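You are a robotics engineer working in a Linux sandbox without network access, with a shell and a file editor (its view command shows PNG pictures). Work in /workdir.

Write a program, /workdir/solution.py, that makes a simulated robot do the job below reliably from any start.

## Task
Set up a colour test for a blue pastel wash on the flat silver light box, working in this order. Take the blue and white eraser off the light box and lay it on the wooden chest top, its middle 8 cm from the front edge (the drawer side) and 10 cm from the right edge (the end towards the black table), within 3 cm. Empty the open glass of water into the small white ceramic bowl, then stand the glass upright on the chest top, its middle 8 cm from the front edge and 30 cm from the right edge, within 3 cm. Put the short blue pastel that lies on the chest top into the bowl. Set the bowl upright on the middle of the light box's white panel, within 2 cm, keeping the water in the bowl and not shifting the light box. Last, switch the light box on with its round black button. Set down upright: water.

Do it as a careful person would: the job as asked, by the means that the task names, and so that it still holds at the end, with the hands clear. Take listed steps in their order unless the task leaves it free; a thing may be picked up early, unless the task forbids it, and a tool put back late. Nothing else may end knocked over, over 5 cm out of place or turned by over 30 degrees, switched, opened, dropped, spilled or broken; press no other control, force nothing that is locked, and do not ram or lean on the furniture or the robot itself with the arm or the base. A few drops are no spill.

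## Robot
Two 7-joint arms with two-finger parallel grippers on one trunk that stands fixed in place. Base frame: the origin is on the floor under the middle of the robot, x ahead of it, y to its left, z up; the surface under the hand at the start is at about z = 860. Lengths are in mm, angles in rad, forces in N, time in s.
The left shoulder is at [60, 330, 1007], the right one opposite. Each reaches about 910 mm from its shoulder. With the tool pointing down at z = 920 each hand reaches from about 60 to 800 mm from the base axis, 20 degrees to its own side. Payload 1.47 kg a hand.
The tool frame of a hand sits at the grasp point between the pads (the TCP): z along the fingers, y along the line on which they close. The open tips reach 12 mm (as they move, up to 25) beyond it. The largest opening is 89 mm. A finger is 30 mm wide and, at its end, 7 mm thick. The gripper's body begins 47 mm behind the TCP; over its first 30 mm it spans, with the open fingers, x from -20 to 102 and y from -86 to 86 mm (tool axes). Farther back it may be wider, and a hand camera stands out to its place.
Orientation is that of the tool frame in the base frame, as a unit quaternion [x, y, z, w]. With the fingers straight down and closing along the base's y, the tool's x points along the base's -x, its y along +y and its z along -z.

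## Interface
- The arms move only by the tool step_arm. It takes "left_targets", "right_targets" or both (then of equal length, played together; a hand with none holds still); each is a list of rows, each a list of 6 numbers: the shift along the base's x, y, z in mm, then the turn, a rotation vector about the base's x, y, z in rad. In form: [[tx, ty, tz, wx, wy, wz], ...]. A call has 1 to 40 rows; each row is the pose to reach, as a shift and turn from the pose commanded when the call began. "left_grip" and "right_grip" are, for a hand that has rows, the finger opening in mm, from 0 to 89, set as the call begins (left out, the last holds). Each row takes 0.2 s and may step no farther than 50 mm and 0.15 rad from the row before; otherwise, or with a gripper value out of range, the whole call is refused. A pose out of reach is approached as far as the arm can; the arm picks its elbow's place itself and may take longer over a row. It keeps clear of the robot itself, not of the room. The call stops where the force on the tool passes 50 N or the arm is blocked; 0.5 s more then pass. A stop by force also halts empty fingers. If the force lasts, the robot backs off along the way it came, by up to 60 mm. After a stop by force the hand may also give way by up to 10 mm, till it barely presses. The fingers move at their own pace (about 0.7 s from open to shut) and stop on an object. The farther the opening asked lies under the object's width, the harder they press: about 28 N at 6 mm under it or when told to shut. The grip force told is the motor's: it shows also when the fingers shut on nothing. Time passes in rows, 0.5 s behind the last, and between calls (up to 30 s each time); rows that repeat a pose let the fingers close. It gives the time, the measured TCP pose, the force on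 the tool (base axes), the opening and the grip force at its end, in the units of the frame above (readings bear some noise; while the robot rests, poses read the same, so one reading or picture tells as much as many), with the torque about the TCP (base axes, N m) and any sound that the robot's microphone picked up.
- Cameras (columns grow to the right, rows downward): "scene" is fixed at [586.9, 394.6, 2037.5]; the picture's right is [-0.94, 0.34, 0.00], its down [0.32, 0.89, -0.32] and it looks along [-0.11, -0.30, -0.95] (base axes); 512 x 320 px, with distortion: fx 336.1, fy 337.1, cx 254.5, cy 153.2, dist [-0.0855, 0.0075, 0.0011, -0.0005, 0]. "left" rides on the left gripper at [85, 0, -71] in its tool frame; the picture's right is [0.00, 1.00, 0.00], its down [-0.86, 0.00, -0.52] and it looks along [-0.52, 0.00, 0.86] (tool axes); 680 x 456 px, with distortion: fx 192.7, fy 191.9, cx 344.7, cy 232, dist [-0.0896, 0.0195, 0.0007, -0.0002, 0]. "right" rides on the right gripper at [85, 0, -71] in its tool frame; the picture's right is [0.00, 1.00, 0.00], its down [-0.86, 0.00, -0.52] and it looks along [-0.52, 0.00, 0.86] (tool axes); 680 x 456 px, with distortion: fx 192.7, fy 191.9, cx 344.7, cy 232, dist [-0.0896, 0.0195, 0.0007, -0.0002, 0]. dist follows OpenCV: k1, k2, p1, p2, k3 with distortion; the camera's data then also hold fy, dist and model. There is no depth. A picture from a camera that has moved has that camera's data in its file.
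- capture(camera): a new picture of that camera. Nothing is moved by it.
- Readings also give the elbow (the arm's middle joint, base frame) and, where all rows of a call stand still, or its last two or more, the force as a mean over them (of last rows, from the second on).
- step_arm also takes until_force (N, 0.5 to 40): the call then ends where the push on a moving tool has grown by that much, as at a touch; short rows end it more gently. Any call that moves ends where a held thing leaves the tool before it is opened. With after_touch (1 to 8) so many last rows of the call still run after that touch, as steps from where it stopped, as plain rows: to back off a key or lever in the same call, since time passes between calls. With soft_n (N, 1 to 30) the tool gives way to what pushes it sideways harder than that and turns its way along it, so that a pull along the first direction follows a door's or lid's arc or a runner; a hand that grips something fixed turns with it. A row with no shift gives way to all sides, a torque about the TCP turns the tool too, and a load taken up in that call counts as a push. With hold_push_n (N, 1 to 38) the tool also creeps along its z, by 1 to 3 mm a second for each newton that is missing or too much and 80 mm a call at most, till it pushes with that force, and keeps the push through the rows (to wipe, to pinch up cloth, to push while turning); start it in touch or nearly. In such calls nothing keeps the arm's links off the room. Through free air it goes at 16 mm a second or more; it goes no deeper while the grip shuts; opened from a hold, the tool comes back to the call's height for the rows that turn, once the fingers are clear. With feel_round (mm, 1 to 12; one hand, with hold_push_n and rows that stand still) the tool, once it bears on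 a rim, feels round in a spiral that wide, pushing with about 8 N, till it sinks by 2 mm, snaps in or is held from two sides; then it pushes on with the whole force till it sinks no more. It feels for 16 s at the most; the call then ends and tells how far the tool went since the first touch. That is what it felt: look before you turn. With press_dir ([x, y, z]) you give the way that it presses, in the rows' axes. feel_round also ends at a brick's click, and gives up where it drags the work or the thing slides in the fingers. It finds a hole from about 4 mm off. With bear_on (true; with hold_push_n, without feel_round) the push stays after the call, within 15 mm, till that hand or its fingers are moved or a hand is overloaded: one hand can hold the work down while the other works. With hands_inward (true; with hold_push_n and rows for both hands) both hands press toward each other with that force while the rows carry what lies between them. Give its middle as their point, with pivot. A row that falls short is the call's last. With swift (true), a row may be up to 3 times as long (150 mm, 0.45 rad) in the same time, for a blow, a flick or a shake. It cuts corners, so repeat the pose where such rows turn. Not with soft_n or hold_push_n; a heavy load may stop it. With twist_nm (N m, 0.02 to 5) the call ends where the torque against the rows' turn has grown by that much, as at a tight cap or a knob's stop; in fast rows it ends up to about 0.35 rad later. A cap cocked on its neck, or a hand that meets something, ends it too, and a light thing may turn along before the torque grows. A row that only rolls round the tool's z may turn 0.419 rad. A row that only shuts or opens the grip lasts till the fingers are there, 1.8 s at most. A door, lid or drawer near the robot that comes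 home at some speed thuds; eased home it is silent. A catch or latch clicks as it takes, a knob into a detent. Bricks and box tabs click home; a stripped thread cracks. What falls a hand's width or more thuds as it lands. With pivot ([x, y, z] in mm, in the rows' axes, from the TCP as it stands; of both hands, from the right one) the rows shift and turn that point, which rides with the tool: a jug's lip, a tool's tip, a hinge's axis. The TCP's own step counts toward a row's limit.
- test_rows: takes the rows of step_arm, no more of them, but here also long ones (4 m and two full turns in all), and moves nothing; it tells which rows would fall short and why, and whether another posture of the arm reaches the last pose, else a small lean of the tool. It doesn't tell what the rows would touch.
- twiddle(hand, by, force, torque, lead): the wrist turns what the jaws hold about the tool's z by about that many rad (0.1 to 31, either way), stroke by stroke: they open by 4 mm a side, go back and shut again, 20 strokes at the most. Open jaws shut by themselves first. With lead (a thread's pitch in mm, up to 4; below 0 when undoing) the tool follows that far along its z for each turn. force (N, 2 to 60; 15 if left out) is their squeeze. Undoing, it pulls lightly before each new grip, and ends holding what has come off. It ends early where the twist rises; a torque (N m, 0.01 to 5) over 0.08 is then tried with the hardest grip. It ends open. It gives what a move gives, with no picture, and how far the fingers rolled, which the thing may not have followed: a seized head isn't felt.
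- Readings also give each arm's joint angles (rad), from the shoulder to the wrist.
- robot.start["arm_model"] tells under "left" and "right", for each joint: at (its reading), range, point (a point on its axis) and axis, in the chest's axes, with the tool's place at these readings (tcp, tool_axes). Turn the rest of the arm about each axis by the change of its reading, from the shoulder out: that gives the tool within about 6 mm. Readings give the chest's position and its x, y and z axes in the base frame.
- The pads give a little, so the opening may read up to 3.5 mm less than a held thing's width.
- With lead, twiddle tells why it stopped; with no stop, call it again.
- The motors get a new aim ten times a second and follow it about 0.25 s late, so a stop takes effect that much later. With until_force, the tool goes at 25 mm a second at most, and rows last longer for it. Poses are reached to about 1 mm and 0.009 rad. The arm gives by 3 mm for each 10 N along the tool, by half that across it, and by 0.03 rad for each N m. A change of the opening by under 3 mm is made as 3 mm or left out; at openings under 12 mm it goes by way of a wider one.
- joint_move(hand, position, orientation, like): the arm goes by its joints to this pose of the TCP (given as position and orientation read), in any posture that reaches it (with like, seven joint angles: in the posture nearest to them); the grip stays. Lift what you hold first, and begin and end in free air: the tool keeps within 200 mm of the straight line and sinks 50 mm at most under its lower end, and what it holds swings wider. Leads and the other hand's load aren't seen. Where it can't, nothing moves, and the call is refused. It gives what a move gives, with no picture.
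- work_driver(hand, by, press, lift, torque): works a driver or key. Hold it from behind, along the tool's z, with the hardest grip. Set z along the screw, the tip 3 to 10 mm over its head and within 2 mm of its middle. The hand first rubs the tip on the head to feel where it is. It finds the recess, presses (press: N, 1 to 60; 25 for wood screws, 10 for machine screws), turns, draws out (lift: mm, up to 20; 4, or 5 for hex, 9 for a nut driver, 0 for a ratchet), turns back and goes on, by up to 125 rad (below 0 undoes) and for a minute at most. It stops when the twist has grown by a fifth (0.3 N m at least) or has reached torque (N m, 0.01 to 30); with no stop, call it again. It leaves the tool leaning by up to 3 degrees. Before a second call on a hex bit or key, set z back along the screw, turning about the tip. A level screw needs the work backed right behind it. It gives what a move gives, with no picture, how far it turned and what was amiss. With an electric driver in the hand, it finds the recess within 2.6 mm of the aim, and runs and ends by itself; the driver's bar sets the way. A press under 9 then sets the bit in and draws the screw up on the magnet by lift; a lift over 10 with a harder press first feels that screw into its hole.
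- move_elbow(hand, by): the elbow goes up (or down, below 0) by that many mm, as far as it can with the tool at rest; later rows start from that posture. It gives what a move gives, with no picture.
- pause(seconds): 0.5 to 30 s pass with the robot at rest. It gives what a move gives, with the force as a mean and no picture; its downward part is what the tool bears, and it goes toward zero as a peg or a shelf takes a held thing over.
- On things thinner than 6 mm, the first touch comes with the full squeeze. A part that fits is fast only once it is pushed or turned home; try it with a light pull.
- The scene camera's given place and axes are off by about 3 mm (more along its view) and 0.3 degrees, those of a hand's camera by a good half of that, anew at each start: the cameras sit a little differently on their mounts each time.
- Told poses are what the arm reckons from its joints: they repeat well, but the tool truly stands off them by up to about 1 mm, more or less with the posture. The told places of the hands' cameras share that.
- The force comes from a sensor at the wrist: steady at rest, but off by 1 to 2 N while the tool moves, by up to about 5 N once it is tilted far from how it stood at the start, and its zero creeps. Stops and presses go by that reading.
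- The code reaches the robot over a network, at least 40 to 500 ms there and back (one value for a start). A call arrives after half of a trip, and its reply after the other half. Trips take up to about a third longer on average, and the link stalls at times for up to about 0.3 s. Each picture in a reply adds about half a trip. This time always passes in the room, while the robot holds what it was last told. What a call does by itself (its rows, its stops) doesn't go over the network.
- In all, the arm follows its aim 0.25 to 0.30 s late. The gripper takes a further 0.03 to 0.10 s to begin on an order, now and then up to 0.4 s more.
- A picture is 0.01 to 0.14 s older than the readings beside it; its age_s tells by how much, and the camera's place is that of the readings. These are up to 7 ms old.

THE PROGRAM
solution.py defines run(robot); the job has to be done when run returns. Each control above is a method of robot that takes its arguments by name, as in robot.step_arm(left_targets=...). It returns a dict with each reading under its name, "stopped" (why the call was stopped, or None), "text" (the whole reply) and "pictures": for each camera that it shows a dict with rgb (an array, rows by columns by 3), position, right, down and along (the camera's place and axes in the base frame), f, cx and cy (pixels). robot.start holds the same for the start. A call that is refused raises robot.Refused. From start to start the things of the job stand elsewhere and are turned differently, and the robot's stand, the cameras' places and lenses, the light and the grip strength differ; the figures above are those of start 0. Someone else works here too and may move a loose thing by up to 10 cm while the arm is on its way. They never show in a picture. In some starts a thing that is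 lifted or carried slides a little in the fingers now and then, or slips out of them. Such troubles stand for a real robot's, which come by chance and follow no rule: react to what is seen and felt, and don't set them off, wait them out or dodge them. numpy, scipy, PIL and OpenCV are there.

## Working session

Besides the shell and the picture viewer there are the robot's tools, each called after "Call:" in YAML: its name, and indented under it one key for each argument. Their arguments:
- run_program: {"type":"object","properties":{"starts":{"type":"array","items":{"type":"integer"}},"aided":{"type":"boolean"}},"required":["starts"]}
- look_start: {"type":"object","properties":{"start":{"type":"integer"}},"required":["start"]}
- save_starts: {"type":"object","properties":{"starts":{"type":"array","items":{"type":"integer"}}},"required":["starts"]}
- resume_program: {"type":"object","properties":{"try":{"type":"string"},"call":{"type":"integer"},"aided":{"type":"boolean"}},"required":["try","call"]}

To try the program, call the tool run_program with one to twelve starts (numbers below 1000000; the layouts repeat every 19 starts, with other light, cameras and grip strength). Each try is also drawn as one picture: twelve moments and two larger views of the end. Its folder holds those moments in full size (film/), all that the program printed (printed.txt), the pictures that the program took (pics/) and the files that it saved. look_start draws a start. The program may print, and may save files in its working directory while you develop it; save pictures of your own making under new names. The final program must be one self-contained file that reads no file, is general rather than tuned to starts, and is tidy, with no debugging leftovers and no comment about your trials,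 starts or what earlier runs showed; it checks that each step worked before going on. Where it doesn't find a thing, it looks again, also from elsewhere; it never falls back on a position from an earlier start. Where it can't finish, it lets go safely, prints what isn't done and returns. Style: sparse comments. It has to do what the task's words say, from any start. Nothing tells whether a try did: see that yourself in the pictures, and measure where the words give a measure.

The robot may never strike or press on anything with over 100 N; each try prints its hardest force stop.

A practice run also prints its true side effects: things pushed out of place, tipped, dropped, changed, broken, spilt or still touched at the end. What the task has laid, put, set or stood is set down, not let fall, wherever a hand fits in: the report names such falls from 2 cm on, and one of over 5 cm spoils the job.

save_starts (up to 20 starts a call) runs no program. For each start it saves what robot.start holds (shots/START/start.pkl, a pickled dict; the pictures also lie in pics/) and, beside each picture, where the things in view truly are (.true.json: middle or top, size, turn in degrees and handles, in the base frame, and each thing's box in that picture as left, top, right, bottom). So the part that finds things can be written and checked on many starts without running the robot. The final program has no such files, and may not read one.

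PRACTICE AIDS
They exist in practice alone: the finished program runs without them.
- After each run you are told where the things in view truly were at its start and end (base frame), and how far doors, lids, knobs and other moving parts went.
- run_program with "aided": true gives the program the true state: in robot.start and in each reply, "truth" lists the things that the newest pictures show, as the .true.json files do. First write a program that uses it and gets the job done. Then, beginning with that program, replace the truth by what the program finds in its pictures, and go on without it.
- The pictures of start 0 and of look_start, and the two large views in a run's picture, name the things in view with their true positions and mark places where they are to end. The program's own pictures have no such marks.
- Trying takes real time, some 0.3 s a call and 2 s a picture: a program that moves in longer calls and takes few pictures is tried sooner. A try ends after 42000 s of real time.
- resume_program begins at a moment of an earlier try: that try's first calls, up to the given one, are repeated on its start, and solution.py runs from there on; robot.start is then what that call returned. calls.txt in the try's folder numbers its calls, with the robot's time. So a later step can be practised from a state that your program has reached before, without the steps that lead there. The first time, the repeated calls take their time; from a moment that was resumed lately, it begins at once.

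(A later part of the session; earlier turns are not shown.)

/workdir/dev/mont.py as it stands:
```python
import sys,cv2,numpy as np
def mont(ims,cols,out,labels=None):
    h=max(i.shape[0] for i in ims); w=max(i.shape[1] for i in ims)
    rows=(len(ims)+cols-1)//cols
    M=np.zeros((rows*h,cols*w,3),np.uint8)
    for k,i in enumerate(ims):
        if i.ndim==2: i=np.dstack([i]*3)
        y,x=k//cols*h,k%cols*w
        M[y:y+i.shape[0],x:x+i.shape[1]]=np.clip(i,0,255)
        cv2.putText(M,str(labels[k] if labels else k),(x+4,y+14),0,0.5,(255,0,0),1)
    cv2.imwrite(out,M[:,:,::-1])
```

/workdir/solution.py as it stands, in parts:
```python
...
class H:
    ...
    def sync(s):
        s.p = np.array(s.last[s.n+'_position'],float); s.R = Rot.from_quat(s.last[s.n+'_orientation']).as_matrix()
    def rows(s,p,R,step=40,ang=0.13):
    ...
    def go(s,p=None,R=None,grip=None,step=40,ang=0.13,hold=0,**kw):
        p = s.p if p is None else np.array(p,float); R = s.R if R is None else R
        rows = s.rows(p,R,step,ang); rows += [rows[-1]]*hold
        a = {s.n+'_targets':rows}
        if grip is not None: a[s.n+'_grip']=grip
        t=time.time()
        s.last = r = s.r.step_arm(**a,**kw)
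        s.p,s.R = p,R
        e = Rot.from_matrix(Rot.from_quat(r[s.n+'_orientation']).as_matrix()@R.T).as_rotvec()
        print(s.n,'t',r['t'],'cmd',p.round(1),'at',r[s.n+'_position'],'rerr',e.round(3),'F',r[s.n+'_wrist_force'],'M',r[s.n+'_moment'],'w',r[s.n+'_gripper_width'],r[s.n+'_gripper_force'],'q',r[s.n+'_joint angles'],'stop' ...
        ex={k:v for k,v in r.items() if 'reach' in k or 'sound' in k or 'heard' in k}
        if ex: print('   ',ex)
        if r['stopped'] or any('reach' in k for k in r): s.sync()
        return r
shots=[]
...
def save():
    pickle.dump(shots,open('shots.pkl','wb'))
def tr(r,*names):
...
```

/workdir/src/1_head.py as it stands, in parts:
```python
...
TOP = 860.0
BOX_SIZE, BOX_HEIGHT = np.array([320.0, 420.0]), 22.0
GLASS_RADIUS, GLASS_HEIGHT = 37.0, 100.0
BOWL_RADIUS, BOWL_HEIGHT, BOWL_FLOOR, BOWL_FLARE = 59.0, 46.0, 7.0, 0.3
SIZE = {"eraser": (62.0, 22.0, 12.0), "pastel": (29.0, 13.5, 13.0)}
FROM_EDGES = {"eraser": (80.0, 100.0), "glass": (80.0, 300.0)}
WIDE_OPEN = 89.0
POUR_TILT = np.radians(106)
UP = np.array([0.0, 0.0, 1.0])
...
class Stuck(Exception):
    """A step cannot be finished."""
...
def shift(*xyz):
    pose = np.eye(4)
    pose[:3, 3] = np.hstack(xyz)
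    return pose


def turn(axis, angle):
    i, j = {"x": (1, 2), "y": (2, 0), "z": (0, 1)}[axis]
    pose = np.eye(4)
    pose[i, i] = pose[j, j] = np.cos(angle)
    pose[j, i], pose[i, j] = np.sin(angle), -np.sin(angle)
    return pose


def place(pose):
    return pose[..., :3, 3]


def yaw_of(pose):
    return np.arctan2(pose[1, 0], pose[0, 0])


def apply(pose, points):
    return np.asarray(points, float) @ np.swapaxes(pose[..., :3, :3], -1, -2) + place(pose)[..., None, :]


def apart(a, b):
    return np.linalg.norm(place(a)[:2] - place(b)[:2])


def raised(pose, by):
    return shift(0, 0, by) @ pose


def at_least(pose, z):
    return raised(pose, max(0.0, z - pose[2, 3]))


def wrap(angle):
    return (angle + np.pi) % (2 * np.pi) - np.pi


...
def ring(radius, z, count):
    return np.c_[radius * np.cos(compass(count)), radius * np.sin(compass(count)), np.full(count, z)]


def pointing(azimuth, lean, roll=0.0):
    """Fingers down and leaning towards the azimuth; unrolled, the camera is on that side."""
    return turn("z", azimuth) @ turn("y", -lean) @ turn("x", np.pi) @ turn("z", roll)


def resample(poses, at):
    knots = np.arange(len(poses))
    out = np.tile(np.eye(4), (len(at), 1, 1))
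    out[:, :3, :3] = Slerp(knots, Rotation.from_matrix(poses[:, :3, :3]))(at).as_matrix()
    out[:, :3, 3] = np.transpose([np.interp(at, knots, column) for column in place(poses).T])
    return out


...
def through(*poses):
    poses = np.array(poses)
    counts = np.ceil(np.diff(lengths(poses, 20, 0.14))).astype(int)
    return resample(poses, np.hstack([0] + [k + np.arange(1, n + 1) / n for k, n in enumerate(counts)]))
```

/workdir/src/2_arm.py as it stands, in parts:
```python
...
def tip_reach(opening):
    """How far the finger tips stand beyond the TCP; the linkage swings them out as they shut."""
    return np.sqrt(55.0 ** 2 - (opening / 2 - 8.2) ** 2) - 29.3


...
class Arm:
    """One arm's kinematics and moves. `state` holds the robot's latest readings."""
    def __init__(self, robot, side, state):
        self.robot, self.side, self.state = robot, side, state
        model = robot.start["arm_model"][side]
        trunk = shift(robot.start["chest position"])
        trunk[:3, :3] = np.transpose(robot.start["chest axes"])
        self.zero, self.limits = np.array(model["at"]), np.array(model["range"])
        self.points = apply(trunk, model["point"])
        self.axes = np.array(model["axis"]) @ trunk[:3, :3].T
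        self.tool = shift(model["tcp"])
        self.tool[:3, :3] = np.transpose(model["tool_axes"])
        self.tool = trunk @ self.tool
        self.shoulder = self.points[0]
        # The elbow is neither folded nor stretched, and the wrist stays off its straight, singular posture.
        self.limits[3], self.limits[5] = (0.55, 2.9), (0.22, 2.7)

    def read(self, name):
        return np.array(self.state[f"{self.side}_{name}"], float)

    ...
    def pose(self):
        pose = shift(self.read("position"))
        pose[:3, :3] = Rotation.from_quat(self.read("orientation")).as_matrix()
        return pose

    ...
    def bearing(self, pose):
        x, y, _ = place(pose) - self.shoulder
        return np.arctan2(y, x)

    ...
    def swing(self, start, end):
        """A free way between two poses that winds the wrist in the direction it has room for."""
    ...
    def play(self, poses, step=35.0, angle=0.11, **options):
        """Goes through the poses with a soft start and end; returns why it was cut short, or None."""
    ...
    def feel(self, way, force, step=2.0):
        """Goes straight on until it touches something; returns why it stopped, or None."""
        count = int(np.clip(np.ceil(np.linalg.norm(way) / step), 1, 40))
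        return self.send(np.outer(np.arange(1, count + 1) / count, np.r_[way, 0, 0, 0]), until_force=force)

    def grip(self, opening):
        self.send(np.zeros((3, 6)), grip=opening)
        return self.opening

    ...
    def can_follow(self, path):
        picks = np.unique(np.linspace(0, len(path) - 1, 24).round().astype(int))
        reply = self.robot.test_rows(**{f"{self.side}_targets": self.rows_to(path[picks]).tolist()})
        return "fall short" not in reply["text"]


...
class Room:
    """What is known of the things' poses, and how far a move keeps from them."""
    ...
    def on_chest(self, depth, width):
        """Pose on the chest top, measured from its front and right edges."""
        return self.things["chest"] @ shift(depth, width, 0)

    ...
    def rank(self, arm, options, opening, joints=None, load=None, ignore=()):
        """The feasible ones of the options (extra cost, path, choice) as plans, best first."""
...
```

```bash
cd /workdir; cat > src/4_job.py <<'E'

# ---------------------------------------------------------------- the job

def grasps(name):
    """Ways to take a thing: (width, opening to come with, [(cost, tool pose in the thing's frame)])."""
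    if name == "glass":
        return [(2 * GLASS_RADIUS, WIDE_OPEN,
                 [(cost, turn("z", azimuth) @ shift(-1, 0, GLASS_HEIGHT - 21) @ pointing(0, lean))
                  for azimuth in compass(36) for cost, lean in ((0, 0.96), (0.8, 0.8), (2, 0.62))])]
    if name == "bowl":
        wall = shift(2.5 - BOWL_RADIUS, 0, BOWL_HEIGHT)
        return [(5.0, 26.0, [(0, turn("z", azimuth) @ wall @ pointing(0, BOWL_FLARE, roll) @ shift(0, 0, -2))
                             for azimuth in compass(24) for roll in (np.pi / 2, -np.pi / 2)])]
    length, breadth, _ = SIZE[name]
    ways = []
    for extra, width, azimuths in ((0, breadth, (0, np.pi)), (1.5, length, (np.pi / 2, -np.pi / 2))):
        holds = [(extra + 3 * lean ** 2 + 8 * abs(cant),
                  shift(0, 0, 2.2 + (15 - 12 * abs(lean)) * abs(np.sin(lean)) + (width / 2 + 14) * abs(np.sin(cant)))
                  @ pointing(azimuth, lean) @ turn("x", cant) @ shift(12 * lean, 0, -tip_reach(width)))
                 for azimuth, lean, cant in product(azimuths, (0, 0.2, -0.2, 0.4, -0.4, 0.6, -0.6), (0, 0.12, -0.12))]
        ways.append((width, width + 20, holds))
    return ways


def load_balls(name, hold):
    """The outline of a held thing as balls in the tool frame."""
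    if name == "glass":
        points, radius = np.vstack([ring(GLASS_RADIUS - 5, z, 12) for z in (5, 35, 65, 95)]), 5
    elif name == "bowl":
        points, radius = np.vstack([ring(BOWL_RADIUS - 4, 41, 24), ring(46, 18, 12), ring(32, 5, 12)]), 5
    else:
        length, breadth, height = SIZE[name]
        points, radius = [(x * (length - height) / 2, y * (breadth - height) / 2, height / 2)
                          for x in (-1, 0, 1) for y in (-1, 1)], height / 2
    return np.c_[apply(np.linalg.inv(hold), points), np.full(len(points), radius)]


def pouring(bowl, hold, choice, tilts):
    """Tool poses that tip the glass over its lip, with the lip kept low over the bowl."""
    azimuth, lip, sweep, lift = choice
    facing = np.arctan2(hold[1, 2], hold[0, 2])
    short = 16.0
    poses = []
    for tilt in tilts:
        sag = max(0.0, np.cos(tilt)) * min(GLASS_HEIGHT, (BOWL_RADIUS + 6 - short) / max(np.sin(tilt), 0.01))
        poses.append(shift(place(bowl)) @ turn("z", azimuth + lip + sweep * tilt / POUR_TILT)
                     @ shift(-short, 0, BOWL_HEIGHT + lift + sag) @ turn("y", tilt)
                     @ shift(-GLASS_RADIUS, 0, -GLASS_HEIGHT) @ turn("z", -facing - lip) @ hold)
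    return np.array(poses)


class Slipped(Exception):
    """The held thing has left the fingers."""


class Job:
    def __init__(self, robot):
        self.robot = robot
        state = dict(robot.start)
        self.arms = self.right, self.left = Arm(robot, "right", state), Arm(robot, "left", state)
        self.room = Room()
        self.things = self.room.things
        self.eyes = Eyes(robot, self.arms, self.room)
        self.arm = self.held = self.hold = self.width = None

    # ---- moving with an empty hand

    def home(self, arm):
        return shift(arm.shoulder + (230, 0 if arm is self.left else -70, 280)) @ pointing(0, 0.4)

    def park(self, arm):
        home = self.home(arm)
        if np.allclose(arm.pose, home, atol=4) and np.allclose(arm.pose[:3, :3], home[:3, :3], atol=0.05):
            return
        options = [(0.002 * (TOP + 290 - z), through(arm.pose, *arm.swing(at_least(arm.pose, z), home)), None)
                   for z in TOP + np.array([290, 220, 150, 80])]
        plans = self.room.rank(arm, options, arm.opening)
        arm.play(plans[0].path if plans else options[0][1], 45, 0.13)
        posture = [arm.bearing(home) * arm.axes[0][2], -0.9, 0, 2.0, 0, 1.7, 0]
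        try:
            arm.state.update(self.robot.joint_move(
                hand=arm.side, position=place(home).tolist(), like=[float(angle) for angle in posture],
                orientation=Rotation.from_matrix(home[:3, :3]).as_quat().tolist()))
        except self.robot.Refused:
            if np.linalg.norm(place(arm.pose) - place(home)) > 100:
                raise

    def first_workable(self, plans, what):
        for plan in sorted(plans, key=lambda plan: plan.cost)[:12]:
            if plan.arm.can_follow(plan.path):
                return plan
        raise Stuck(f"found no clear way to {what}")

    def way_to(self, arm, pose):
        """Poses that lead an empty hand above the things and down to a pose."""
        now = arm.pose
        z = TOP + 200 if apart(now, pose) > 40 else TOP
        return [now, *arm.swing(at_least(now, z), at_least(pose, z)), pose]

    # ---- taking, carrying and setting down

    def plan_grasp(self, name, sequel):
        """The best grasp after which the sequel, which gives plans for what comes next, can be done too."""
        plans = []
        for arm, (width, opening, holds) in product(self.arms, grasps(name)):
            options = []
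            for cost, hold in holds:
                grasp = self.things[name] @ hold
                options.append((cost, through(*self.way_to(arm, grasp @ shift(0, 0, -70)), grasp), (hold, width, opening)))
            plans += self.room.rank(arm, options, opening, ignore=[name] + self.under(name))
        plans.sort(key=lambda plan: plan.cost)
        whole = []
        for count, plan in enumerate(plans[:40]):
            if whole and (count >= 10 or min(done.cost for done in whole) < plan.cost + 0.3):
                break
            after = sequel(plan.arm, plan.path[-1], plan.joints, *plan.choice[:2])
            if after and plan.arm.can_follow(plan.path):
                whole.append(plan._replace(cost=plan.cost + after[0].cost))
        if not whole:
            raise Stuck(f"found no clear way to take the {name}")
        return min(whole, key=lambda plan: plan.cost)

    def under(self, name):
        return ["box"] if self.things[name][2, 3] > TOP + BOX_HEIGHT / 2 else []

    def take(self, name, sequel):
        for _ in range(6):
            plan = self.plan_grasp(name, sequel)
            arm, (hold, width, opening) = plan.arm, plan.choice
            self.park(self.left if arm is self.right else self.right)
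            planned = self.things[name]
            if arm.play(self.way_to(arm, planned @ hold @ shift(0, 0, -70)), grip=opening):
                self.park(arm)
                self.find(name)
                continue
            if self.close_in(arm, name, hold):
                if -4 < arm.grip(max(width - 9, 0)) - width < 7:
                    self.arm, self.held, self.width = arm, name, arm.opening
                    self.hold = hold
                    return
                arm.grip(opening)
                arm.play([arm.pose @ shift(0, 0, -70)], 15)
            if not self.eyes.look(arm, name):
                self.find(name)
        raise Stuck(f"could not take the {name}")

    def close_in(self, arm, name, hold):
        """Puts the open fingers round a thing, looking on the way; backs off where it is not as planned."""
        for gap in (70, 0):
            before = self.things[name]
            seen = self.eyes.look(arm, name)
            turned = abs(wrap(yaw_of(self.things[name]) - yaw_of(before)))
            if not seen or apart(before, self.things[name]) > 15 or turned > 0.5:
                return False
            if gap == 0 or (apart(before, self.things[name]) < 5 and turned < 0.15):
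                break
            arm.play([self.things[name] @ hold @ shift(0, 0, -gap)], 15)
        grasp = self.things[name] @ hold
        arm.play([grasp @ shift(0, 0, -55 if name == "glass" else -32)], 15)
        arm.feel(place(grasp) - place(arm.pose), 2.5, 4.0)
        short = (place(grasp) - place(arm.pose)) @ grasp[:3, 2]
        self.eyes.look(arm, name)
        if short < 4 and apart(grasp, self.things[name] @ hold) < 8:
            return True
        arm.play([grasp @ shift(0, 0, -70)], 15)
        return False

    def routes(self, start, end, hold):
        """Ways to carry a thing level from one tool pose to another, low and straight ones first."""
        under = np.linalg.inv(hold)
        first, last = start @ under, end @ under
        middle = resample(np.array([first, last]), [0.5])[0]
        across = np.cross(UP, place(last) - place(first))
        across /= max(np.linalg.norm(across), 1e-6)
        for (dear, height), aside in product(((0, 40), (0.5, 66), (2.5, 120), (3.5, 155)), (0, 45, -45, 100, -100)):
            if aside and apart(first, last) < 60:
                continue
            via = shift(aside * across) @ middle
            via[2, 3] = TOP + height if apart(first, last) >= 60 else max(TOP + height, first[2, 3], last[2, 3])
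            depth, width, _ = place(np.linalg.inv(self.things["chest"]) @ via)
            stops = [first, at_least(first, TOP + height), via, at_least(last, TOP + height), last]
            yield dear + abs(aside) / 400 + 3 * (min(depth, width) < 45), [pose @ hold for pose in stops]

    def plan_carry(self, name, ends, arm, start, joints, hold, width, ignore=()):
        """Plans that bring a held thing to one of the ends: (cost, tool poses to finish with, choice)."""
        load, ignore = load_balls(name, hold), [name, *ignore]
        options = [(cost + extra, through(*route, *poses[1:]), (route, choice))
                   for cost, poses, choice in ends for extra, route in self.routes(start, poses[0], hold)]
        return self.room.rank(arm, options, min(width + 16, WIDE_OPEN), joints, load, ignore)

    def plan_put(self, name, goal, arm, start, joints, hold, width):
        facing = yaw_of(start @ np.linalg.inv(hold))
        ends = [(0.1 * abs(by), [shift(place(goal)) @ turn("z", facing + by) @ hold], None)
                for by in np.linspace(-2.1, 2.1, 15)]
        return self.plan_carry(name, ends, arm, start, joints, hold, width)

    def in_hand(self):
        return self.arm, self.arm.pose, self.arm.joints, self.hold, self.width

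    def check_hold(self):
        if self.arm.opening < self.width - 3:
            self.held = None
            raise Slipped

    def carry(self, poses, step=22.0, angle=0.07):
        stop = self.arm.play(poses, step, angle)
        if stop:
            self.arm.load()
        self.check_hold()
        if stop:
            raise Stuck(f"the arm stopped with the {self.held}: {stop}")

    def lower(self, depth):
        """Lowers the held thing till it bears on what is under it."""
        for _ in range(3):
            stop = self.arm.feel(-depth * UP, {"glass": 3.5, "bowl": 4.5}.get(self.held, 2.0))
            self.check_hold()
            if stop:
                return
        raise Stuck(f"felt nothing under the {self.held}")

    def release(self):
        arm, name = self.arm, self.held
        self.things[name] = shift(place(arm.pose @ np.linalg.inv(self.hold))) @ turn("z", yaw_of(arm.pose @ np.linalg.inv(self.hold)))
        self.held = None
        arm.grip(self.width + 16)
        arm.play([arm.pose @ shift(0, 0, -70)], 14)

    def put(self, goal):
        plan = self.first_workable(self.plan_put(self.held, goal, *self.in_hand()), f"set the {self.held} down")
        route, _ = plan.choice
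        self.carry(route[1:2], 8)
        self.eyes.look(self.arm, self.held)
        self.carry([*route[2:-1], raised(route[-1], 16)], 16 if self.held == "bowl" else 28)
        self.eyes.look(self.arm, self.held)
        self.lower(30)
        self.release()

    def settle(self, name, goal, within):
        """Moves a thing to the pose that goal() gives, until it is seen to stand there."""
        for _ in range(6):
            try:
                if not self.held:
                    if apart(self.things[name], goal()) < within:
                        return
                    self.take(name, lambda *grasp: self.plan_put(name, goal(), *grasp))
                self.put(goal())
            except Slipped:
                self.clear_off()
            if not self.eyes.look(self.arm, name):
                self.find(name)
        raise Stuck(f"the {name} did not end up at its place")

    def clear_off(self):
        self.arm.grip(self.width + 16)
        self.arm.play([self.arm.pose @ shift(0, 0, -60)], 14)

    # ---- the steps

    def survey(self):
        self.eyes.start()
        for arm in self.arms:
            self.park(arm)
        self.find("all")

    def find(self, name):
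        for arm in self.arms:
            self.park(arm)
        self.eyes.wide()
        for depth, width in ((150, 150), (300, 300), (130, 400)):
            view = raised(self.room.on_chest(depth - 36, width), 290) @ pointing(0, 0.54)
            self.right.play(self.right.swing(self.right.pose, view), 45, 0.13, grip=WIDE_OPEN)
            self.eyes.look(self.right, name)
        self.park(self.right)

    def move_eraser(self):
        self.settle("eraser", lambda: self.room.on_chest(*FROM_EDGES["eraser"]), 18)

    def plan_pour(self, arm, start, joints, hold, width):
        facing = np.arctan2(start[1, 2], start[0, 2])
        tilts = np.linspace(0, POUR_TILT, 12)
        for styles in ([(0, 0)], [(0, 0.8), (0, -0.8), (0.6, 0), (-0.6, 0), (0.6, 1.6), (-0.6, -1.6)]):
            choices = [(facing + by, lip, sweep, lift)
                       for by in np.linspace(-1.2, 1.2, 9) for lip, sweep in styles for lift in (18, 32)]
            ends = [(0.1 * (choice[3] - 18) + len(styles) / 6, pouring(self.things["bowl"], hold, choice, tilts), choice)
                    for choice in choices]
            plans = self.plan_carry("glass", ends, arm, start, joints, hold, width)
            if plans:
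                return plans
        return []

    def pour(self):
        plan = self.first_workable(self.plan_pour(*self.in_hand()), "pour")
        route, choice = plan.choice
        self.carry(route[1:2], 8)
        self.eyes.look(self.arm, "bowl")
        self.carry(route[2:], 18)
        self.eyes.look(self.arm, "bowl")
        self.eyes.wide()
        full = self.arm.load()
        tipping = lambda a, b: pouring(self.things["bowl"], self.hold, choice, np.linspace(a, b, 20))
        self.carry(tipping(0, 0.7), 10, 0.05)
        self.eyes.look(self.arm, "bowl")
        self.carry(tipping(0.7, POUR_TILT), 10, 0.017)
        print("tipped", self.arm.load(1.5), self.arm.load(1.5))
        self.eyes.look(self.arm, "bowl")
        self.eyes.wide()
        self.carry(tipping(POUR_TILT, 0), 20, 0.1)
        print("poured", full - self.arm.load())

    def empty_glass(self):
        self.take("glass", self.plan_pour)
        self.pour()

    def stand_glass(self):
        self.settle("glass", lambda: self.room.on_chest(*FROM_EDGES["glass"]), 18)

    def sink_pastel(self):
        over = lambda: raised(self.things["bowl"], BOWL_HEIGHT + 16)
        self.take("pastel", lambda *grasp: self.plan_put("pastel", over(), *grasp))
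        plan = self.first_workable(self.plan_put("pastel", over(), *self.in_hand()), "reach the bowl")
        self.carry(plan.choice[0][1:])
        self.eyes.look(self.arm, "bowl")
        self.carry([raised(self.arm.pose, -35)], 8)
        self.lower(30)
        self.release()
        self.eyes.look(self.arm, "pastel")

    def move_bowl(self):
        self.settle("bowl", lambda: self.things["box"] @ shift(9, 0, 0), 11)

    def switch_on(self):
        plans = []
        for arm in self.arms:
            presses = [self.things["button"] @ pointing(azimuth, 0) @ shift(0, 0, -tip_reach(0)) for azimuth in compass(12)]
            options = [(0, through(*self.way_to(arm, raised(press, 70)), press), press) for press in presses]
            plans += self.room.rank(arm, options, 0, ignore=["box"])
        plan = self.first_workable(plans, "reach the button")
        arm = plan.arm
        self.park(self.left if arm is self.right else self.right)
        arm.play(self.way_to(arm, raised(plan.choice, 70)), grip=0)
        self.eyes.look(arm, "button")
        self.eyes.wide()
        arm.play([raised(plan.choice, 8)], 15)
        arm.feel(-14 * UP, 8, 1.0)
        arm.play([raised(plan.choice, 70)], 15)
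        self.eyes.look(arm, "button")
        self.eyes.wide()


def run(robot):
    job = Job(robot)
    steps = [job.survey, job.move_eraser, job.empty_glass, job.stand_glass, job.sink_pastel, job.move_bowl, job.switch_on]
    for step in steps:
        print("STEP", step.__name__)
        step()
        if not job.held:
            for arm in job.arms:
                job.park(arm)
    job.eyes.wide()
E
cat > dev/eyes_truth.py <<'E'

NAMES={'eraser':'eraser','water jar':'glass','small bowl':'bowl','cobalt pastel':'pastel'}
class Eyes:
    def __init__(s,robot,arms,room): s.robot,s.arms,s.room=robot,arms,room
    def use(s,r):
        th=s.room.things
        for t in r['truth']:
            n=t['name']
            if n in NAMES:
                k=NAMES[n]; y=np.radians(t['yaw']) if k in SIZE else 0
                if k in th and k in SIZE: y=yaw_of(th[k])+wrap(2*(y-yaw_of(th[k])))/2
                if k in th and k not in SIZE: y=yaw_of(th[k])
                th[k]=shift(*t['centre'][:2],t['foot_top_z'][0])@turn('z',y)
            if n=='chest top':
                th['chest']=shift(np.array(t['top'])+[-264,-430,0]); s.room.chest_size=(520,860)
                s.room.bystanders=[(*place(s.room.on_chest(380,230))[:2],37,992),(*place(s.room.on_chest(380,90))[:2],52,1086)]
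            if n=='light box': th['box']=shift(*t['centre'][:2],882)
            if n=='light box power button': th['button']=shift(*t['centre'][:2],884)
    def start(s): s.use(s.robot.start)
    def look(s,arm,name): s.use(s.robot.capture(camera=arm.side)); return True
    def wide(s):
        for c in('scene','left'): s.use(s.robot.capture(camera=c))
E
cat > dev/hooks.py <<'E'


# ---- development hooks
import pickle, time, sys, traceback
_run = run
class Spy:
    def __init__(s, robot):
        s._r=robot; s.start=robot.start; s.Refused=robot.Refused; s.shots=[]; s.state={k:v for k,v in robot.start.items() if k not in('pictures','arm_model')}; s.T={}; s.log=open('log.txt','w')
        s.note(robot.start)
    def note(s,r):
        for t in r.get('truth') or []:
            o=s.T.get(t['name'])
            if o and 'tilt' in t and (np.linalg.norm(np.subtract(o['centre'],t['centre']))>2.5 or abs(o['tilt']-t['tilt'])>1):
                print('     TRUE',t['name'],t['centre'],'yaw',t['yaw'],'tilt',t['tilt'],file=s.log)
            s.T[t['name']]=t
    def __getattr__(s,name):
        def call(**kw):
            t0=time.time(); stack='/'.join(f.name for f in traceback.extract_stack()[5:-1] if f.name not in('send','play','<lambda>'))
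            try: r=getattr(s._r,name)(**kw)
            except s.Refused as e:
                print('REFUSED',name,stack,e,file=s.log); raise
            s.n=getattr(s,'__dict__').get('n',0)+1
            if name=='capture':
                s.note(r); p=dict(r['pictures'][kw['camera']]); p['rgb']=cv2.imencode('.png',p['rgb'])[1]
                s.shots.append(dict(cam=kw['camera'],pic=p,stack=stack,state=dict(s.state),truth=dict(s.T),fresh=[t['name'] for t in r.get('truth') or []],call=s.n))
                print(s.n,'  shot',len(s.shots)-1,kw['camera'],stack,file=s.log)
            elif name=='test_rows':
                if 'short' in r['text']: print(s.n,'  test',r['text'],file=s.log)
            else:
                s.state.update({k:v for k,v in r.items() if k not in('pictures','truth')})
                h=kw.get('hand') or ('left' if 'left_targets' in kw else 'right' if 'right_targets' in kw else s.__dict__.get('h','right')); s.h=h
                extra=[l for l in r['text'].split('\n') if not l.startswith(('t:','left_','right_','chest')) and 'allow a turn' not in l]
                print(s.n,'t',r['t'],stack,h[0],r[h+'_position'],'F',r[h+'_wrist_force'],'M',r[h+'_moment'],'w',r[h+'_gripper_width'],r[h+'_gripper_force'],'q',np.round(r[h+'_joint angles'],1).tolist(),' '.join(extra)[:170],file=s.log)
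            s.log.flush()
            return r
        return call
def run(robot):
    spy=Spy(robot); t0=time.time(); c0=time.process_time()
    try: _run(spy)
    finally:
        st=dict(robot.start); st['pictures']={c:dict(p,rgb=cv2.imencode('.png',p['rgb'])[1]) for c,p in st['pictures'].items()}
        pickle.dump(dict(start=st,shots=spy.shots),open('shots.pkl','wb'))
        print('real %.0f s, cpu %.0f s, %d shots'%(time.time()-t0,time.process_time()-c0,len(spy.shots)))
E
cat src/1_head.py src/2_arm.py dev/eyes_truth.py src/4_job.py dev/hooks.py > solution.py; df -h /workdir | tail -1
```

```text
/dev/vda        252G  1.5G   80G   2% /
```

Call:
run_program:
  starts: [0]
  aided: true

```text
start 0: the program crashed; ended at 204 s after 112 calls; force stops 0; side effects: none; picture: runs/006_start0/film.png
truly, at the start (base frame, mm): eraser middle [469.0, 290.0, 888.0], turned -90.0 degrees; chest top top [534.0, 110.0, 860.0], turned -90.0 degrees; water jar middle [520.0, 0.0, 910.0], turned -90.0 degrees; small bowl middle [457.0, -236.0, 883.0], turned 45.0 degrees; cobalt pastel middle [579.0, 19.0, 866.0], turned 90.0 degrees; light box top top [489.0, 290.0, 882.0], turned -90.0 degrees; light box power button middle [340.0, 125.0, 882.0], slid to -0.0 (shut 0.0, open 2.0); light box middle [480.0, 290.0, 871.0], turned -90.0 degrees; plant sprayer trigger middle [640.0, -201.0, 1040.0], turned to -0.0 degrees (shut 0.0, open 20.0); jar lid middle [650.0, -90.0, 984.0], turned -90.0 degrees; plant sprayer middle [650.0, -230.0, 972.0], turned -70.0 degrees; rice jar middle [650.0, -90.0, 924.0], turned -90.0 degrees
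truly, at the end (base frame, mm): eraser middle [351.0, -221.0, 866.0], turned -159.0 degrees; chest top top [534.0, 110.0, 860.0], turned -90.0 degrees; water jar middle [350.0, -23.0, 910.0], turned -126.0 degrees; small bowl middle [457.0, -236.0, 883.0], turned 45.0 degrees; cobalt pastel middle [456.0, -236.0, 873.0], turned 91.0 degrees; light box top top [489.0, 290.0, 882.0], turned -90.0 degrees; light box middle [480.0, 290.0, 871.0], turned -90.0 degrees; desk fan vanes middle [570.0, -632.0, 1065.0], turned to 0.0 degrees (shut 0.0, open 180.0)
truly, parts that move: light box power button slides from 0 (shut) to 2 (open) mm: -0 at the start, -0 to -0 on the way, -0 at the end; plant sprayer trigger turns from 0 (shut) to 20 (open) degrees: -0 at the start, -0 to -0 on the way, -0 at the end; desk fan vanes turns from 0 (shut) to 180 (open) degrees: 0 at the start, 0 to 0 on the way, 0 at the end; top chest drawer slides from 0 (shut) to 413 (open) mm: 0 at the start, 0 to 0 on the way, 0 at the end; second chest drawer slides from 0 (shut) to 413 (open) mm: 0 at the start, 0 to 0 on the way, 0 at the end; desk fan speed dial turns from 0 (shut) to 120 (open) degrees: 0 at the start, 0 to 0 on the way, 0 at the end
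STEP survey
STEP move_eraser
STEP empty_glass
tipped 1.63 1.64
poured 0.8200000000000003
STEP stand_glass
STEP sink_pastel
STEP move_bowl
real 581 s, cpu 63 s, 27 shots
Traceback (most recent call last):
  File "solution.py", line 758, in run
    try: _run(spy)
         ~~~~^^^^^
  File "solution.py", line 715, in run
    step()
    ~~~~^^
  File "solution.py", line 689, in move_bowl
    self.settle("bowl", lambda: self.things["box"] @ shift(9, 0, 0), 11)
    ~~~~~~~~~~~^^^^^^^^^^^^^^^^^^^^^^^^^^^^^^^^^^^^^^^^^^^^^^^^^^^^^^^^^
  File "solution.py", line 605, in settle
    self.take(name, lambda *grasp: self.plan_put(name, goal(), *grasp))
    ~~~~~~~~~^^^^^^^^^^^^^^^^^^^^^^^^^^^^^^^^^^^^^^^^^^^^^^^^^^^^^^^^^^
  File "solution.py", line 487, in take
    plan = self.plan_grasp(name, sequel)
  File "solution.py", line 479, in plan_grasp
    raise Stuck(f"found no clear way to take the {name}")
<run_path>.Stuck: found no clear way to take the bowl
```

```bash
cd /workdir; grep -vE '  shot' runs/006_start0/log.txt | sed 's/M \[[^]]*\]//; s/the force on the tool changed.*/TOUCH/' | cut -c1-210 | tail -62; wc -l solution.py; cat > dev/data.py <<'E'
import pickle,cv2,glob,numpy as np
from mont import mont
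def load(run):
    f=glob.glob(f'/workdir/runs/{int(run):03d}_*/shots.pkl')[0]
    D=pickle.load(open(f,'rb'))
    for p in list(D['start']['pictures'].values())+[s['pic'] for s in D['shots']]: p['rgb']=cv2.imdecode(p['rgb'],1)
    return D
E
cd dev; python3 -c "
from data import *
S=load(6)['shots']
ks=[k for k,s in enumerate(S) if 'glass' in s['stack']]
print([(k,S[k]['cam'],S[k]['stack']) for k in ks])
"
```

```text
3 t 13.6 survey/park l [289.6, 329.9, 1287.2] F [0.3, -0.6, -0.3]  w 88.7 0.1 q [-0.1, -0.9, 0.0, 1.9, 0.0, 1.7, -0.0] 
4 t 14.5 survey/park l [290.0, 330.2, 1287.2] F [0.2, -0.5, -0.2]  w 88.7 0.0 q [-0.0, -0.9, 0.0, 1.9, 0.0, 1.7, -0.0] 
7 t 17.4 survey/find r [384.7, -169.7, 1150.5] F [0.5, -0.4, 0.0]  w 88.7 0.0 q [-0.1, -0.9, 0.5, 2.3, 0.2, 1.1, 0.2] 
9 t 19.9 survey/find r [534.0, -20.6, 1150.6] F [0.3, -0.6, -0.4]  w 88.7 0.1 q [-0.8, -0.2, 1.4, 1.7, -0.2, 1.0, 0.7] 
11 t 22.2 survey/find r [363.8, 80.2, 1149.1] F [0.6, -0.5, 0.0]  w 88.7 0.0 q [-0.4, -0.5, 1.2, 1.8, 0.0, 1.2, 0.9] 
13 t 26.1 survey/find/park r [290.1, -400.2, 1286.9] F [0.1, -0.4, 0.0]  w 88.7 0.0 q [0.0, -0.9, -0.2, 1.9, -0.1, 1.7, -0.1] 
14 t 27.1 survey/find/park r [290.5, -399.4, 1286.9] F [0.2, -0.4, 0.0]  w 88.7 0.0 q [-0.2, -0.8, -0.1, 1.9, 0.0, 1.7, -0.2] 
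25 t 37.9 move_eraser/settle/take l [469.7, 290.3, 979.0] F [-0.4, 0.0, 0.3]  w 41.5 0.1 q [0.4, -0.2, -0.3, 2.2, -0.1, 1.1, -1.4] 
27 t 39.9 move_eraser/settle/take/close_in l [468.9, 290.1, 941.9] F [-0.2, 0.0, 0.1]  w 41.5 0.0 q [0.4, -0.2, -0.3, 2.3, -0.1, 1.0, -1.4] 
28 t 42.3 move_eraser/settle/take/close_in/feel l [468.4, 290.0, 909.9] F [0.0, 0.2, 0.2]  w 41.5 0.0 q [0.4, -0.1, -0.3, 2.3, -0.0, 0.9, -1.4] 
30 t 43.9 move_eraser/settle/take/grip l [468.9, 289.8, 910.2] F [-0.2, 0.3, 0.8]  w 22.0 23.2 q [0.4, -0.1, -0.3, 2.3, -0.0, 0.9, -1.4] 
32 t 46.4 move_eraser/settle/put/carry l [468.4, 289.9, 927.5] F [0.0, 0.0, -0.2]  w 22.0 23.9 q [0.4, -0.2, -0.3, 2.3, -0.1, 1.0, -1.4] 
     TRUE eraser [468.0, 290.0, 905.0] yaw -90.0 tilt 0
34 t 51.8 move_eraser/settle/put/carry l [350.0, -220.6, 903.7] F [-0.3, 0.1, -0.2]  w 22.0 24.0 q [1.0, 0.6, 0.2, 1.4, -0.1, 1.1, -1.6] 
     TRUE eraser [350.0, -220.0, 881.0] yaw -159.0 tilt 0
36 t 54.5 move_eraser/settle/put/lower/feel l [350.4, -220.7, 888.6] F [-0.1, 0.1, 0.6]  w 22.0 23.7 q [1.0, 0.6, 0.2, 1.4, -0.1, 1.1, -1.6] stopped in row 10 (left hand): TOUCH
37 t 56.0 move_eraser/settle/put/release/grip l [350.4, -220.7, 888.6] F [-0.3, 0.0, 0.1]  w 38.0 0.1 q [1.0, 0.6, 0.2, 1.4, -0.1, 1.1, -1.6] 
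38 t 58.4 move_eraser/settle/put/release l [349.9, -220.3, 958.8] F [-0.1, 0.1, 0.2]  w 38.0 0.0 q [1.0, 0.5, 0.2, 1.3, -0.1, 1.3, -1.6] 
     TRUE eraser [351.0, -221.0, 866.0] yaw -159.0 tilt 0
40 t 64.9 park l [290.1, 330.3, 1287.1] F [0.2, -0.6, -0.3]  w 38.0 0.0 q [0.4, -0.9, -0.1, 1.9, -0.2, 1.7, 0.2] 
41 t 66.2 park l [289.7, 330.2, 1286.9] F [0.1, -0.6, -0.2]  w 38.0 0.0 q [-0.0, -0.9, 0.0, 1.9, 0.0, 1.7, -0.0] 
52 t 101.7 empty_glass/take r [475.5, 37.3, 978.9] F [0.9, -0.3, -1.0]  w 88.7 0.1 q [-1.0, -1.2, 1.6, 1.8, 0.3, 1.1, 1.3] 
54 t 103.3 empty_glass/take/close_in r [484.1, 29.9, 970.5] F [0.9, -0.1, -0.9]  w 88.7 0.0 q [-1.1, -1.2, 1.6, 1.8, 0.3, 1.0, 1.3] 
55 t 106.7 empty_glass/take/close_in/feel r [519.4, 0.2, 938.9] F [1.0, -0.4, -0.9]  w 88.7 0.0 q [-1.1, -1.2, 1.7, 1.9, 0.3, 0.9, 1.3] 
57 t 108.5 empty_glass/take/grip r [519.3, 0.4, 939.2] F [1.0, -0.3, -0.5]  w 72.5 27.7 q [-1.1, -1.2, 1.7, 1.9, 0.3, 0.9, 1.3] 
59 t 112.6 empty_glass/pour/carry r [519.4, 0.6, 1004.9] F [0.8, -0.4, -3.3]  w 72.5 27.8 q [-1.1, -1.2, 1.6, 1.8, 0.3, 1.0, 1.2] 
     TRUE water jar [520.0, 0.0, 976.0] yaw -90.0 tilt 0
61 t 116.3 empty_glass/pour/carry r [441.8, -184.4, 1003.3] F [0.8, 0.2, -3.4]  w 72.5 27.8 q [-1.0, -1.2, 1.4, 2.1, 0.2, 1.3, 1.4] 
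     TRUE water jar [442.0, -186.0, 974.0] yaw -124.0 tilt 1
65 t 118.3 empty_glass/pour/load r [442.0, -184.2, 1003.2] F [0.9, 0.2, -3.3]  w 72.5 27.7 q [-1.0, -1.2, 1.4, 2.1, 0.2, 1.3, 1.4] 
66 t 122.6 empty_glass/pour/carry r [441.0, -180.0, 990.9] F [0.3, -0.1, -2.7]  w 72.5 27.2 q [-1.0, -0.8, 1.2, 2.2, 0.5, 1.3, 1.2] 
     TRUE water jar [436.0, -163.0, 968.0] yaw -131.0 tilt 40
68 t 131.0 empty_glass/pour/carry r [443.6, -190.1, 968.2] F [0.3, -0.6, -2.1]  w 72.5 28.2 q [-1.1, -0.5, 1.1, 2.2, 0.7, 1.3, 1.0] 
69 t 139.2 empty_glass/pour/carry r [450.7, -211.7, 967.3] F [-0.2, -0.7, -1.6]  w 72.5 27.4 q [-1.1, 0.1, 1.0, 2.2, 0.8, 1.4, 0.9] 
70 t 141.3 empty_glass/pour/load r [450.7, -211.6, 967.3] F [0.0, -0.8, -1.5]  w 72.5 27.3 q [-1.1, 0.1, 1.0, 2.2, 0.8, 1.4, 0.9] 
71 t 143.4 empty_glass/pour/load r [450.7, -211.6, 967.3] F [0.0, -0.8, -1.6]  w 72.5 27.8 q [-1.1, 0.1, 1.0, 2.2, 0.8, 1.4, 0.9] 
     TRUE water jar [443.0, -184.0, 974.0] yaw -176.0 tilt 105
75 t 148.9 empty_glass/pour/carry r [441.5, -183.6, 1002.3] F [0.7, 0.3, -2.5]  w 72.5 27.3 q [-1.0, -1.2, 1.4, 2.1, 0.2, 1.3, 1.4] 
76 t 150.5 empty_glass/pour/load r [441.6, -184.0, 1002.3] F [0.7, 0.2, -2.5]  w 72.5 27.3 q [-1.0, -1.2, 1.4, 2.1, 0.2, 1.3, 1.4] 
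78 t 152.4 stand_glass/settle/put/carry r [441.7, -184.2, 1005.1] F [0.6, 0.3, -2.6]  w 72.5 28.1 q [-1.0, -1.2, 1.4, 2.1, 0.2, 1.3, 1.4] 
     TRUE water jar [442.0, -185.0, 976.0] yaw -124.0 tilt 1
80 t 155.6 stand_glass/settle/put/carry r [349.2, -19.0, 955.5] F [0.8, 0.3, -2.5]  w 71.9 27.6 q [-1.0, -1.2, 1.6, 1.7, 0.3, 1.7, 1.8] 
     TRUE water jar [349.0, -21.0, 923.0] yaw -125.0 tilt 3
82 t 158.0 stand_glass/settle/put/lower/feel r [349.9, -18.9, 944.3] F [0.5, 0.0, -0.9]  w 71.9 27.6 q [-1.0, -1.2, 1.6, 1.7, 0.3, 1.7, 1.8] stopped in row 8 (right hand): TOUCH
83 t 159.4 stand_glass/settle/put/release/grip r [349.9, -18.9, 944.3] F [0.6, 0.3, -0.8]  w 88.7 0.1 q [-1.0, -1.2, 1.6, 1.7, 0.3, 1.7, 1.8] 
84 t 161.9 stand_glass/settle/put/release r [334.3, 36.6, 984.2] F [0.8, 0.3, -0.9]  w 88.7 0.0 q [-1.1, -1.2, 1.6, 1.4, 0.3, 1.9, 1.8] 
     TRUE water jar [350.0, -23.0, 910.0] yaw -126.0 tilt 0
86 t 166.3 park r [289.9, -400.2, 1286.8] F [0.3, -0.2, -0.2]  w 88.7 0.0 q [0.1, -0.9, -0.2, 1.8, -0.1, 1.7, -0.1] 
87 t 167.4 park r [290.3, -399.6, 1287.3] F [0.4, -0.5, -0.2]  w 88.7 0.1 q [-0.2, -0.8, -0.1, 1.8, 0.0, 1.7, -0.2] 
97 t 177.0 sink_pastel/take r [579.0, 18.1, 957.2] F [0.3, 0.0, -0.2]  w 33.1 0.1 q [0.3, 0.6, 0.4, 1.3, -0.2, 1.3, -0.9] 
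99 t 179.0 sink_pastel/take/close_in r [578.7, 19.4, 920.0] F [0.2, 0.0, -0.2]  w 33.1 0.0 q [0.3, 0.6, 0.4, 1.4, -0.2, 1.2, -0.8] 
100 t 181.4 sink_pastel/take/close_in/feel r [578.9, 19.2, 887.9] F [0.2, 0.1, -0.3]  w 33.1 0.0 q [0.3, 0.6, 0.4, 1.4, -0.2, 1.1, -0.8] 
102 t 183.0 sink_pastel/take/grip r [579.1, 19.2, 888.0] F [0.3, 0.0, -0.1]  w 13.9 24.2 q [0.3, 0.6, 0.4, 1.4, -0.2, 1.1, -0.8] 
104 t 188.2 sink_pastel/carry r [456.7, -235.8, 950.0] F [0.4, 0.0, -0.1]  w 13.9 22.2 q [-0.0, -0.2, 0.3, 2.3, 0.1, 1.0, -1.4] 
     TRUE cobalt pastel [456.0, -236.0, 930.0] yaw 90.0 tilt 8
106 t 190.6 sink_pastel/carry r [457.0, -236.1, 915.0] F [0.2, 0.0, -0.2]  w 13.9 22.8 q [-0.0, -0.1, 0.3, 2.3, 0.0, 0.9, -1.4] 
107 t 193.7 sink_pastel/lower/feel r [457.1, -236.3, 893.9] F [0.3, -0.1, -0.1]  w 13.9 22.8 q [-0.0, -0.1, 0.3, 2.4, 0.0, 0.9, -1.4] stopped in row 13 (right hand): TOUCH
108 t 195.2 sink_pastel/release/grip r [457.1, -236.2, 893.9] F [0.2, -0.1, 0.0]  w 29.6 0.0 q [-0.0, -0.1, 0.3, 2.4, 0.0, 0.9, -1.4] 
109 t 197.6 sink_pastel/release r [456.9, -235.7, 963.7] F [0.3, 0.1, -0.3]  w 29.6 0.1 q [-0.0, -0.2, 0.2, 2.3, 0.1, 1.1, -1.4] 
     TRUE cobalt pastel [456.0, -236.0, 873.0] yaw 91.0 tilt 0
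111 t 202.5 park r [290.5, -400.8, 1287.1] F [0.6, -0.1, -0.5]  w 29.6 0.0 q [-0.4, -0.8, -0.0, 1.9, 0.2, 1.7, -0.4] 
112 t 203.7 park r [290.0, -399.8, 1287.3] F [0.5, -0.3, -0.3]  w 29.6 0.1 q [-0.2, -0.8, -0.1, 1.9, 0.0, 1.7, -0.2] 
762 solution.py
[(10, 'right', 'empty_glass/take/close_in/look'), (11, 'right', 'empty_glass/take/close_in/look'), (12, 'right', 'empty_glass/pour/look'), (13, 'right', 'empty_glass/pour/look'), (14, 'scene', 'empty_glass/pour/wide'), (15, 'left', 'empty_glass/pour/wide'), (16, 'right', 'empty_glass/pour/look'), (17, 'right', 'empty_glass/pour/look'), (18, 'scene', 'empty_glass/pour/wide'), (19, 'left', 'empty_glass/pour/wide'), (20, 'right', 'stand_glass/settle/put/look'), (21, 'right', 'stand_glass/settle/put/look'), (22, 'right', 'stand_glass/settle/look')]
```

```bash
cd /workdir/dev; python3 -c "
from data import *
S=load(6)['shots']
ks=[10,11,12,13,17,21,22,25,26]
mont([S[k]['pic']['rgb'][0:400,70:620] for k in ks],3,'a.png',ks)
"; wc -l ../src/*.py
```

```text
  106 ../src/1_head.py
  231 ../src/2_arm.py
  360 ../src/4_job.py
  697 total
```

View /workdir/dev/a.png

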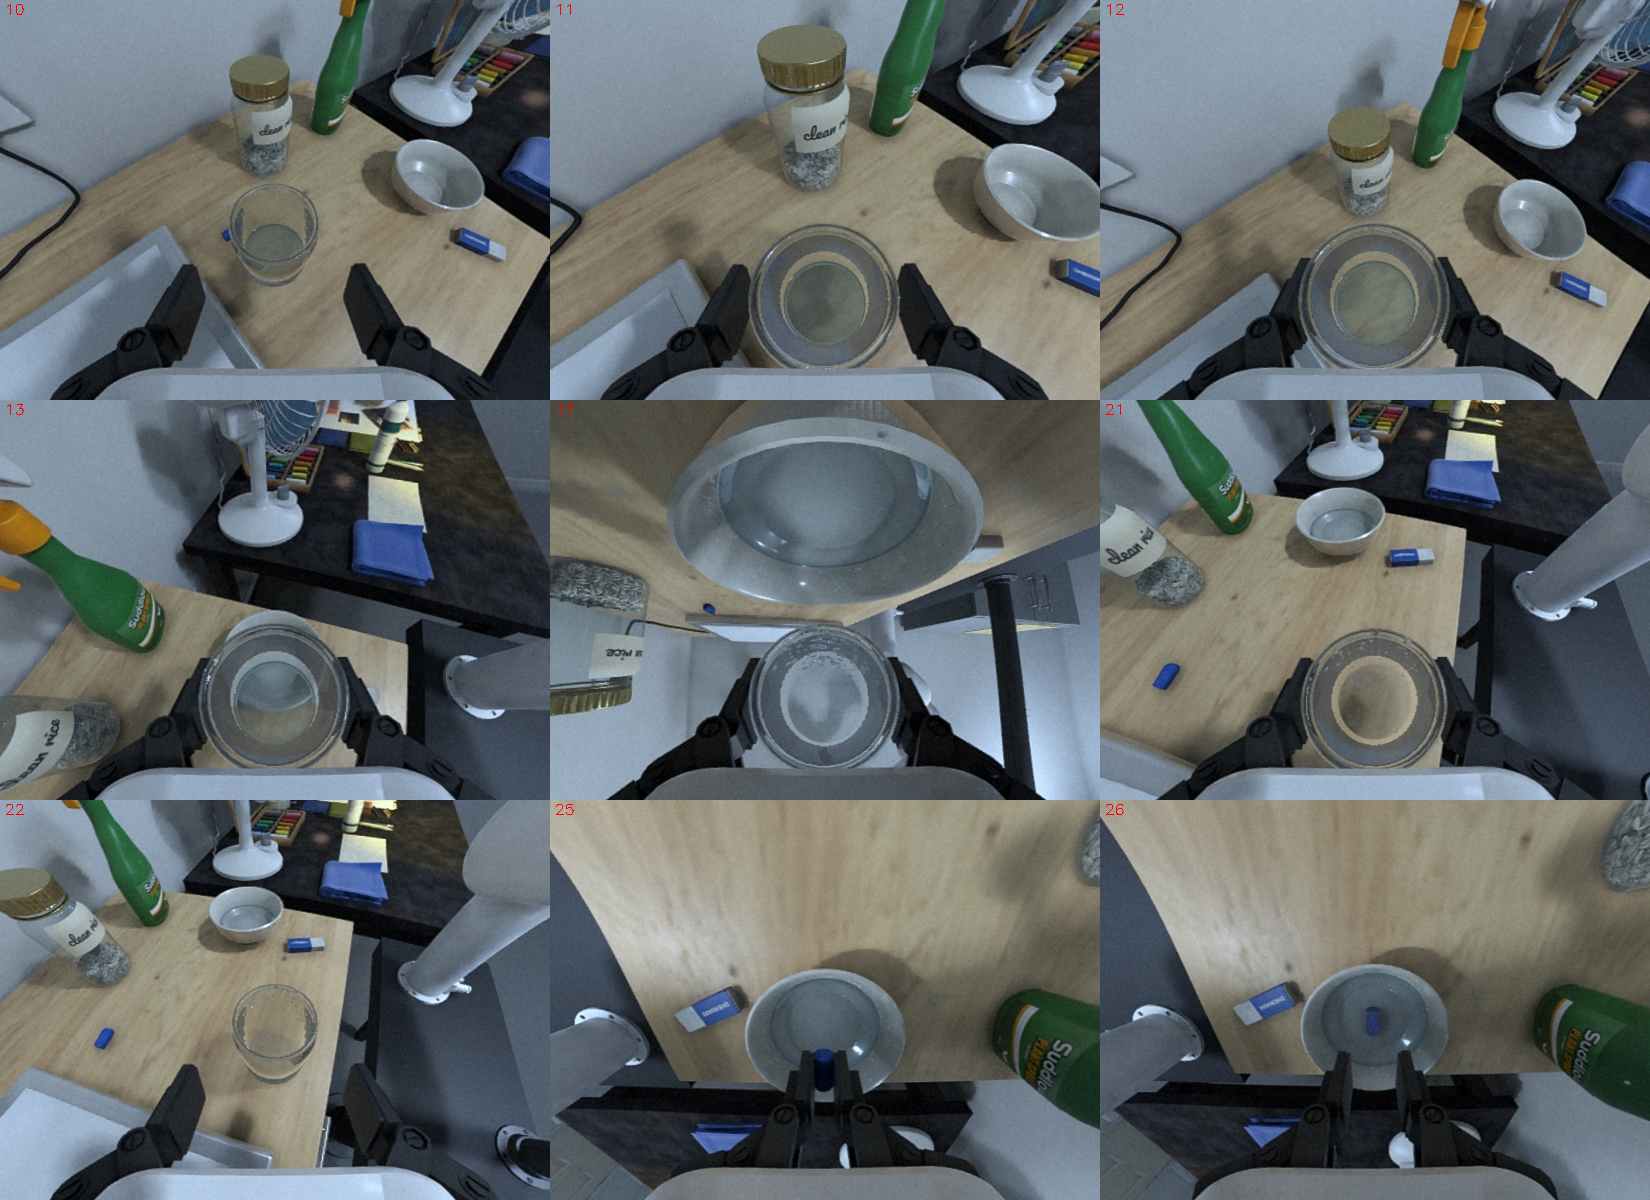

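```bash
cd /workdir; python3 - <<'E'
import re
s=open('src/4_job.py').read()
s=s.replace('[shift(place(goal)) @ turn("z", facing + by) @ hold]','[shift(place(goal) + 16 * UP) @ turn("z", facing + by) @ hold]')
s=s.replace('self.carry([*route[2:-1], raised(route[-1], 16)], 16','self.carry(route[2:], 16')
s=s.replace('raised(self.things["bowl"], BOWL_HEIGHT + 16)','raised(self.things["bowl"], BOWL_HEIGHT)')
s=s.replace('''            if after and plan.arm.can_follow(plan.path):
''','''            if after:
''')
s=s.replace('''        if not whole:
            raise Stuck(f"found no clear way to take the {name}")
        return min(whole, key=lambda plan: plan.cost)
''','''        return self.first_workable(whole, f"take the {name}")
''')
s=s.replace('''        self.eyes.wide()
        full''','''        full''').replace('''        self.eyes.wide()
        self.carry(tipping(POUR''','''        self.carry(tipping(POUR''')
open('src/4_job.py','w').write(s)
s=open('dev/hooks.py').read()
s=s.replace("            s.n=getattr","            s.tm[name]=s.tm.get(name,0)+time.time()-t0\n            s.n=getattr").replace("s.T={};","s.T={}; s.tm={};").replace("len(spy.shots)))","len(spy.shots)),{k:round(v) for k,v in spy.tm.items()})")
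open('dev/hooks.py','w').write(s)
E
cat src/1_head.py src/2_arm.py dev/eyes_truth.py src/4_job.py dev/hooks.py > solution.py
```

```text
(no output)
```

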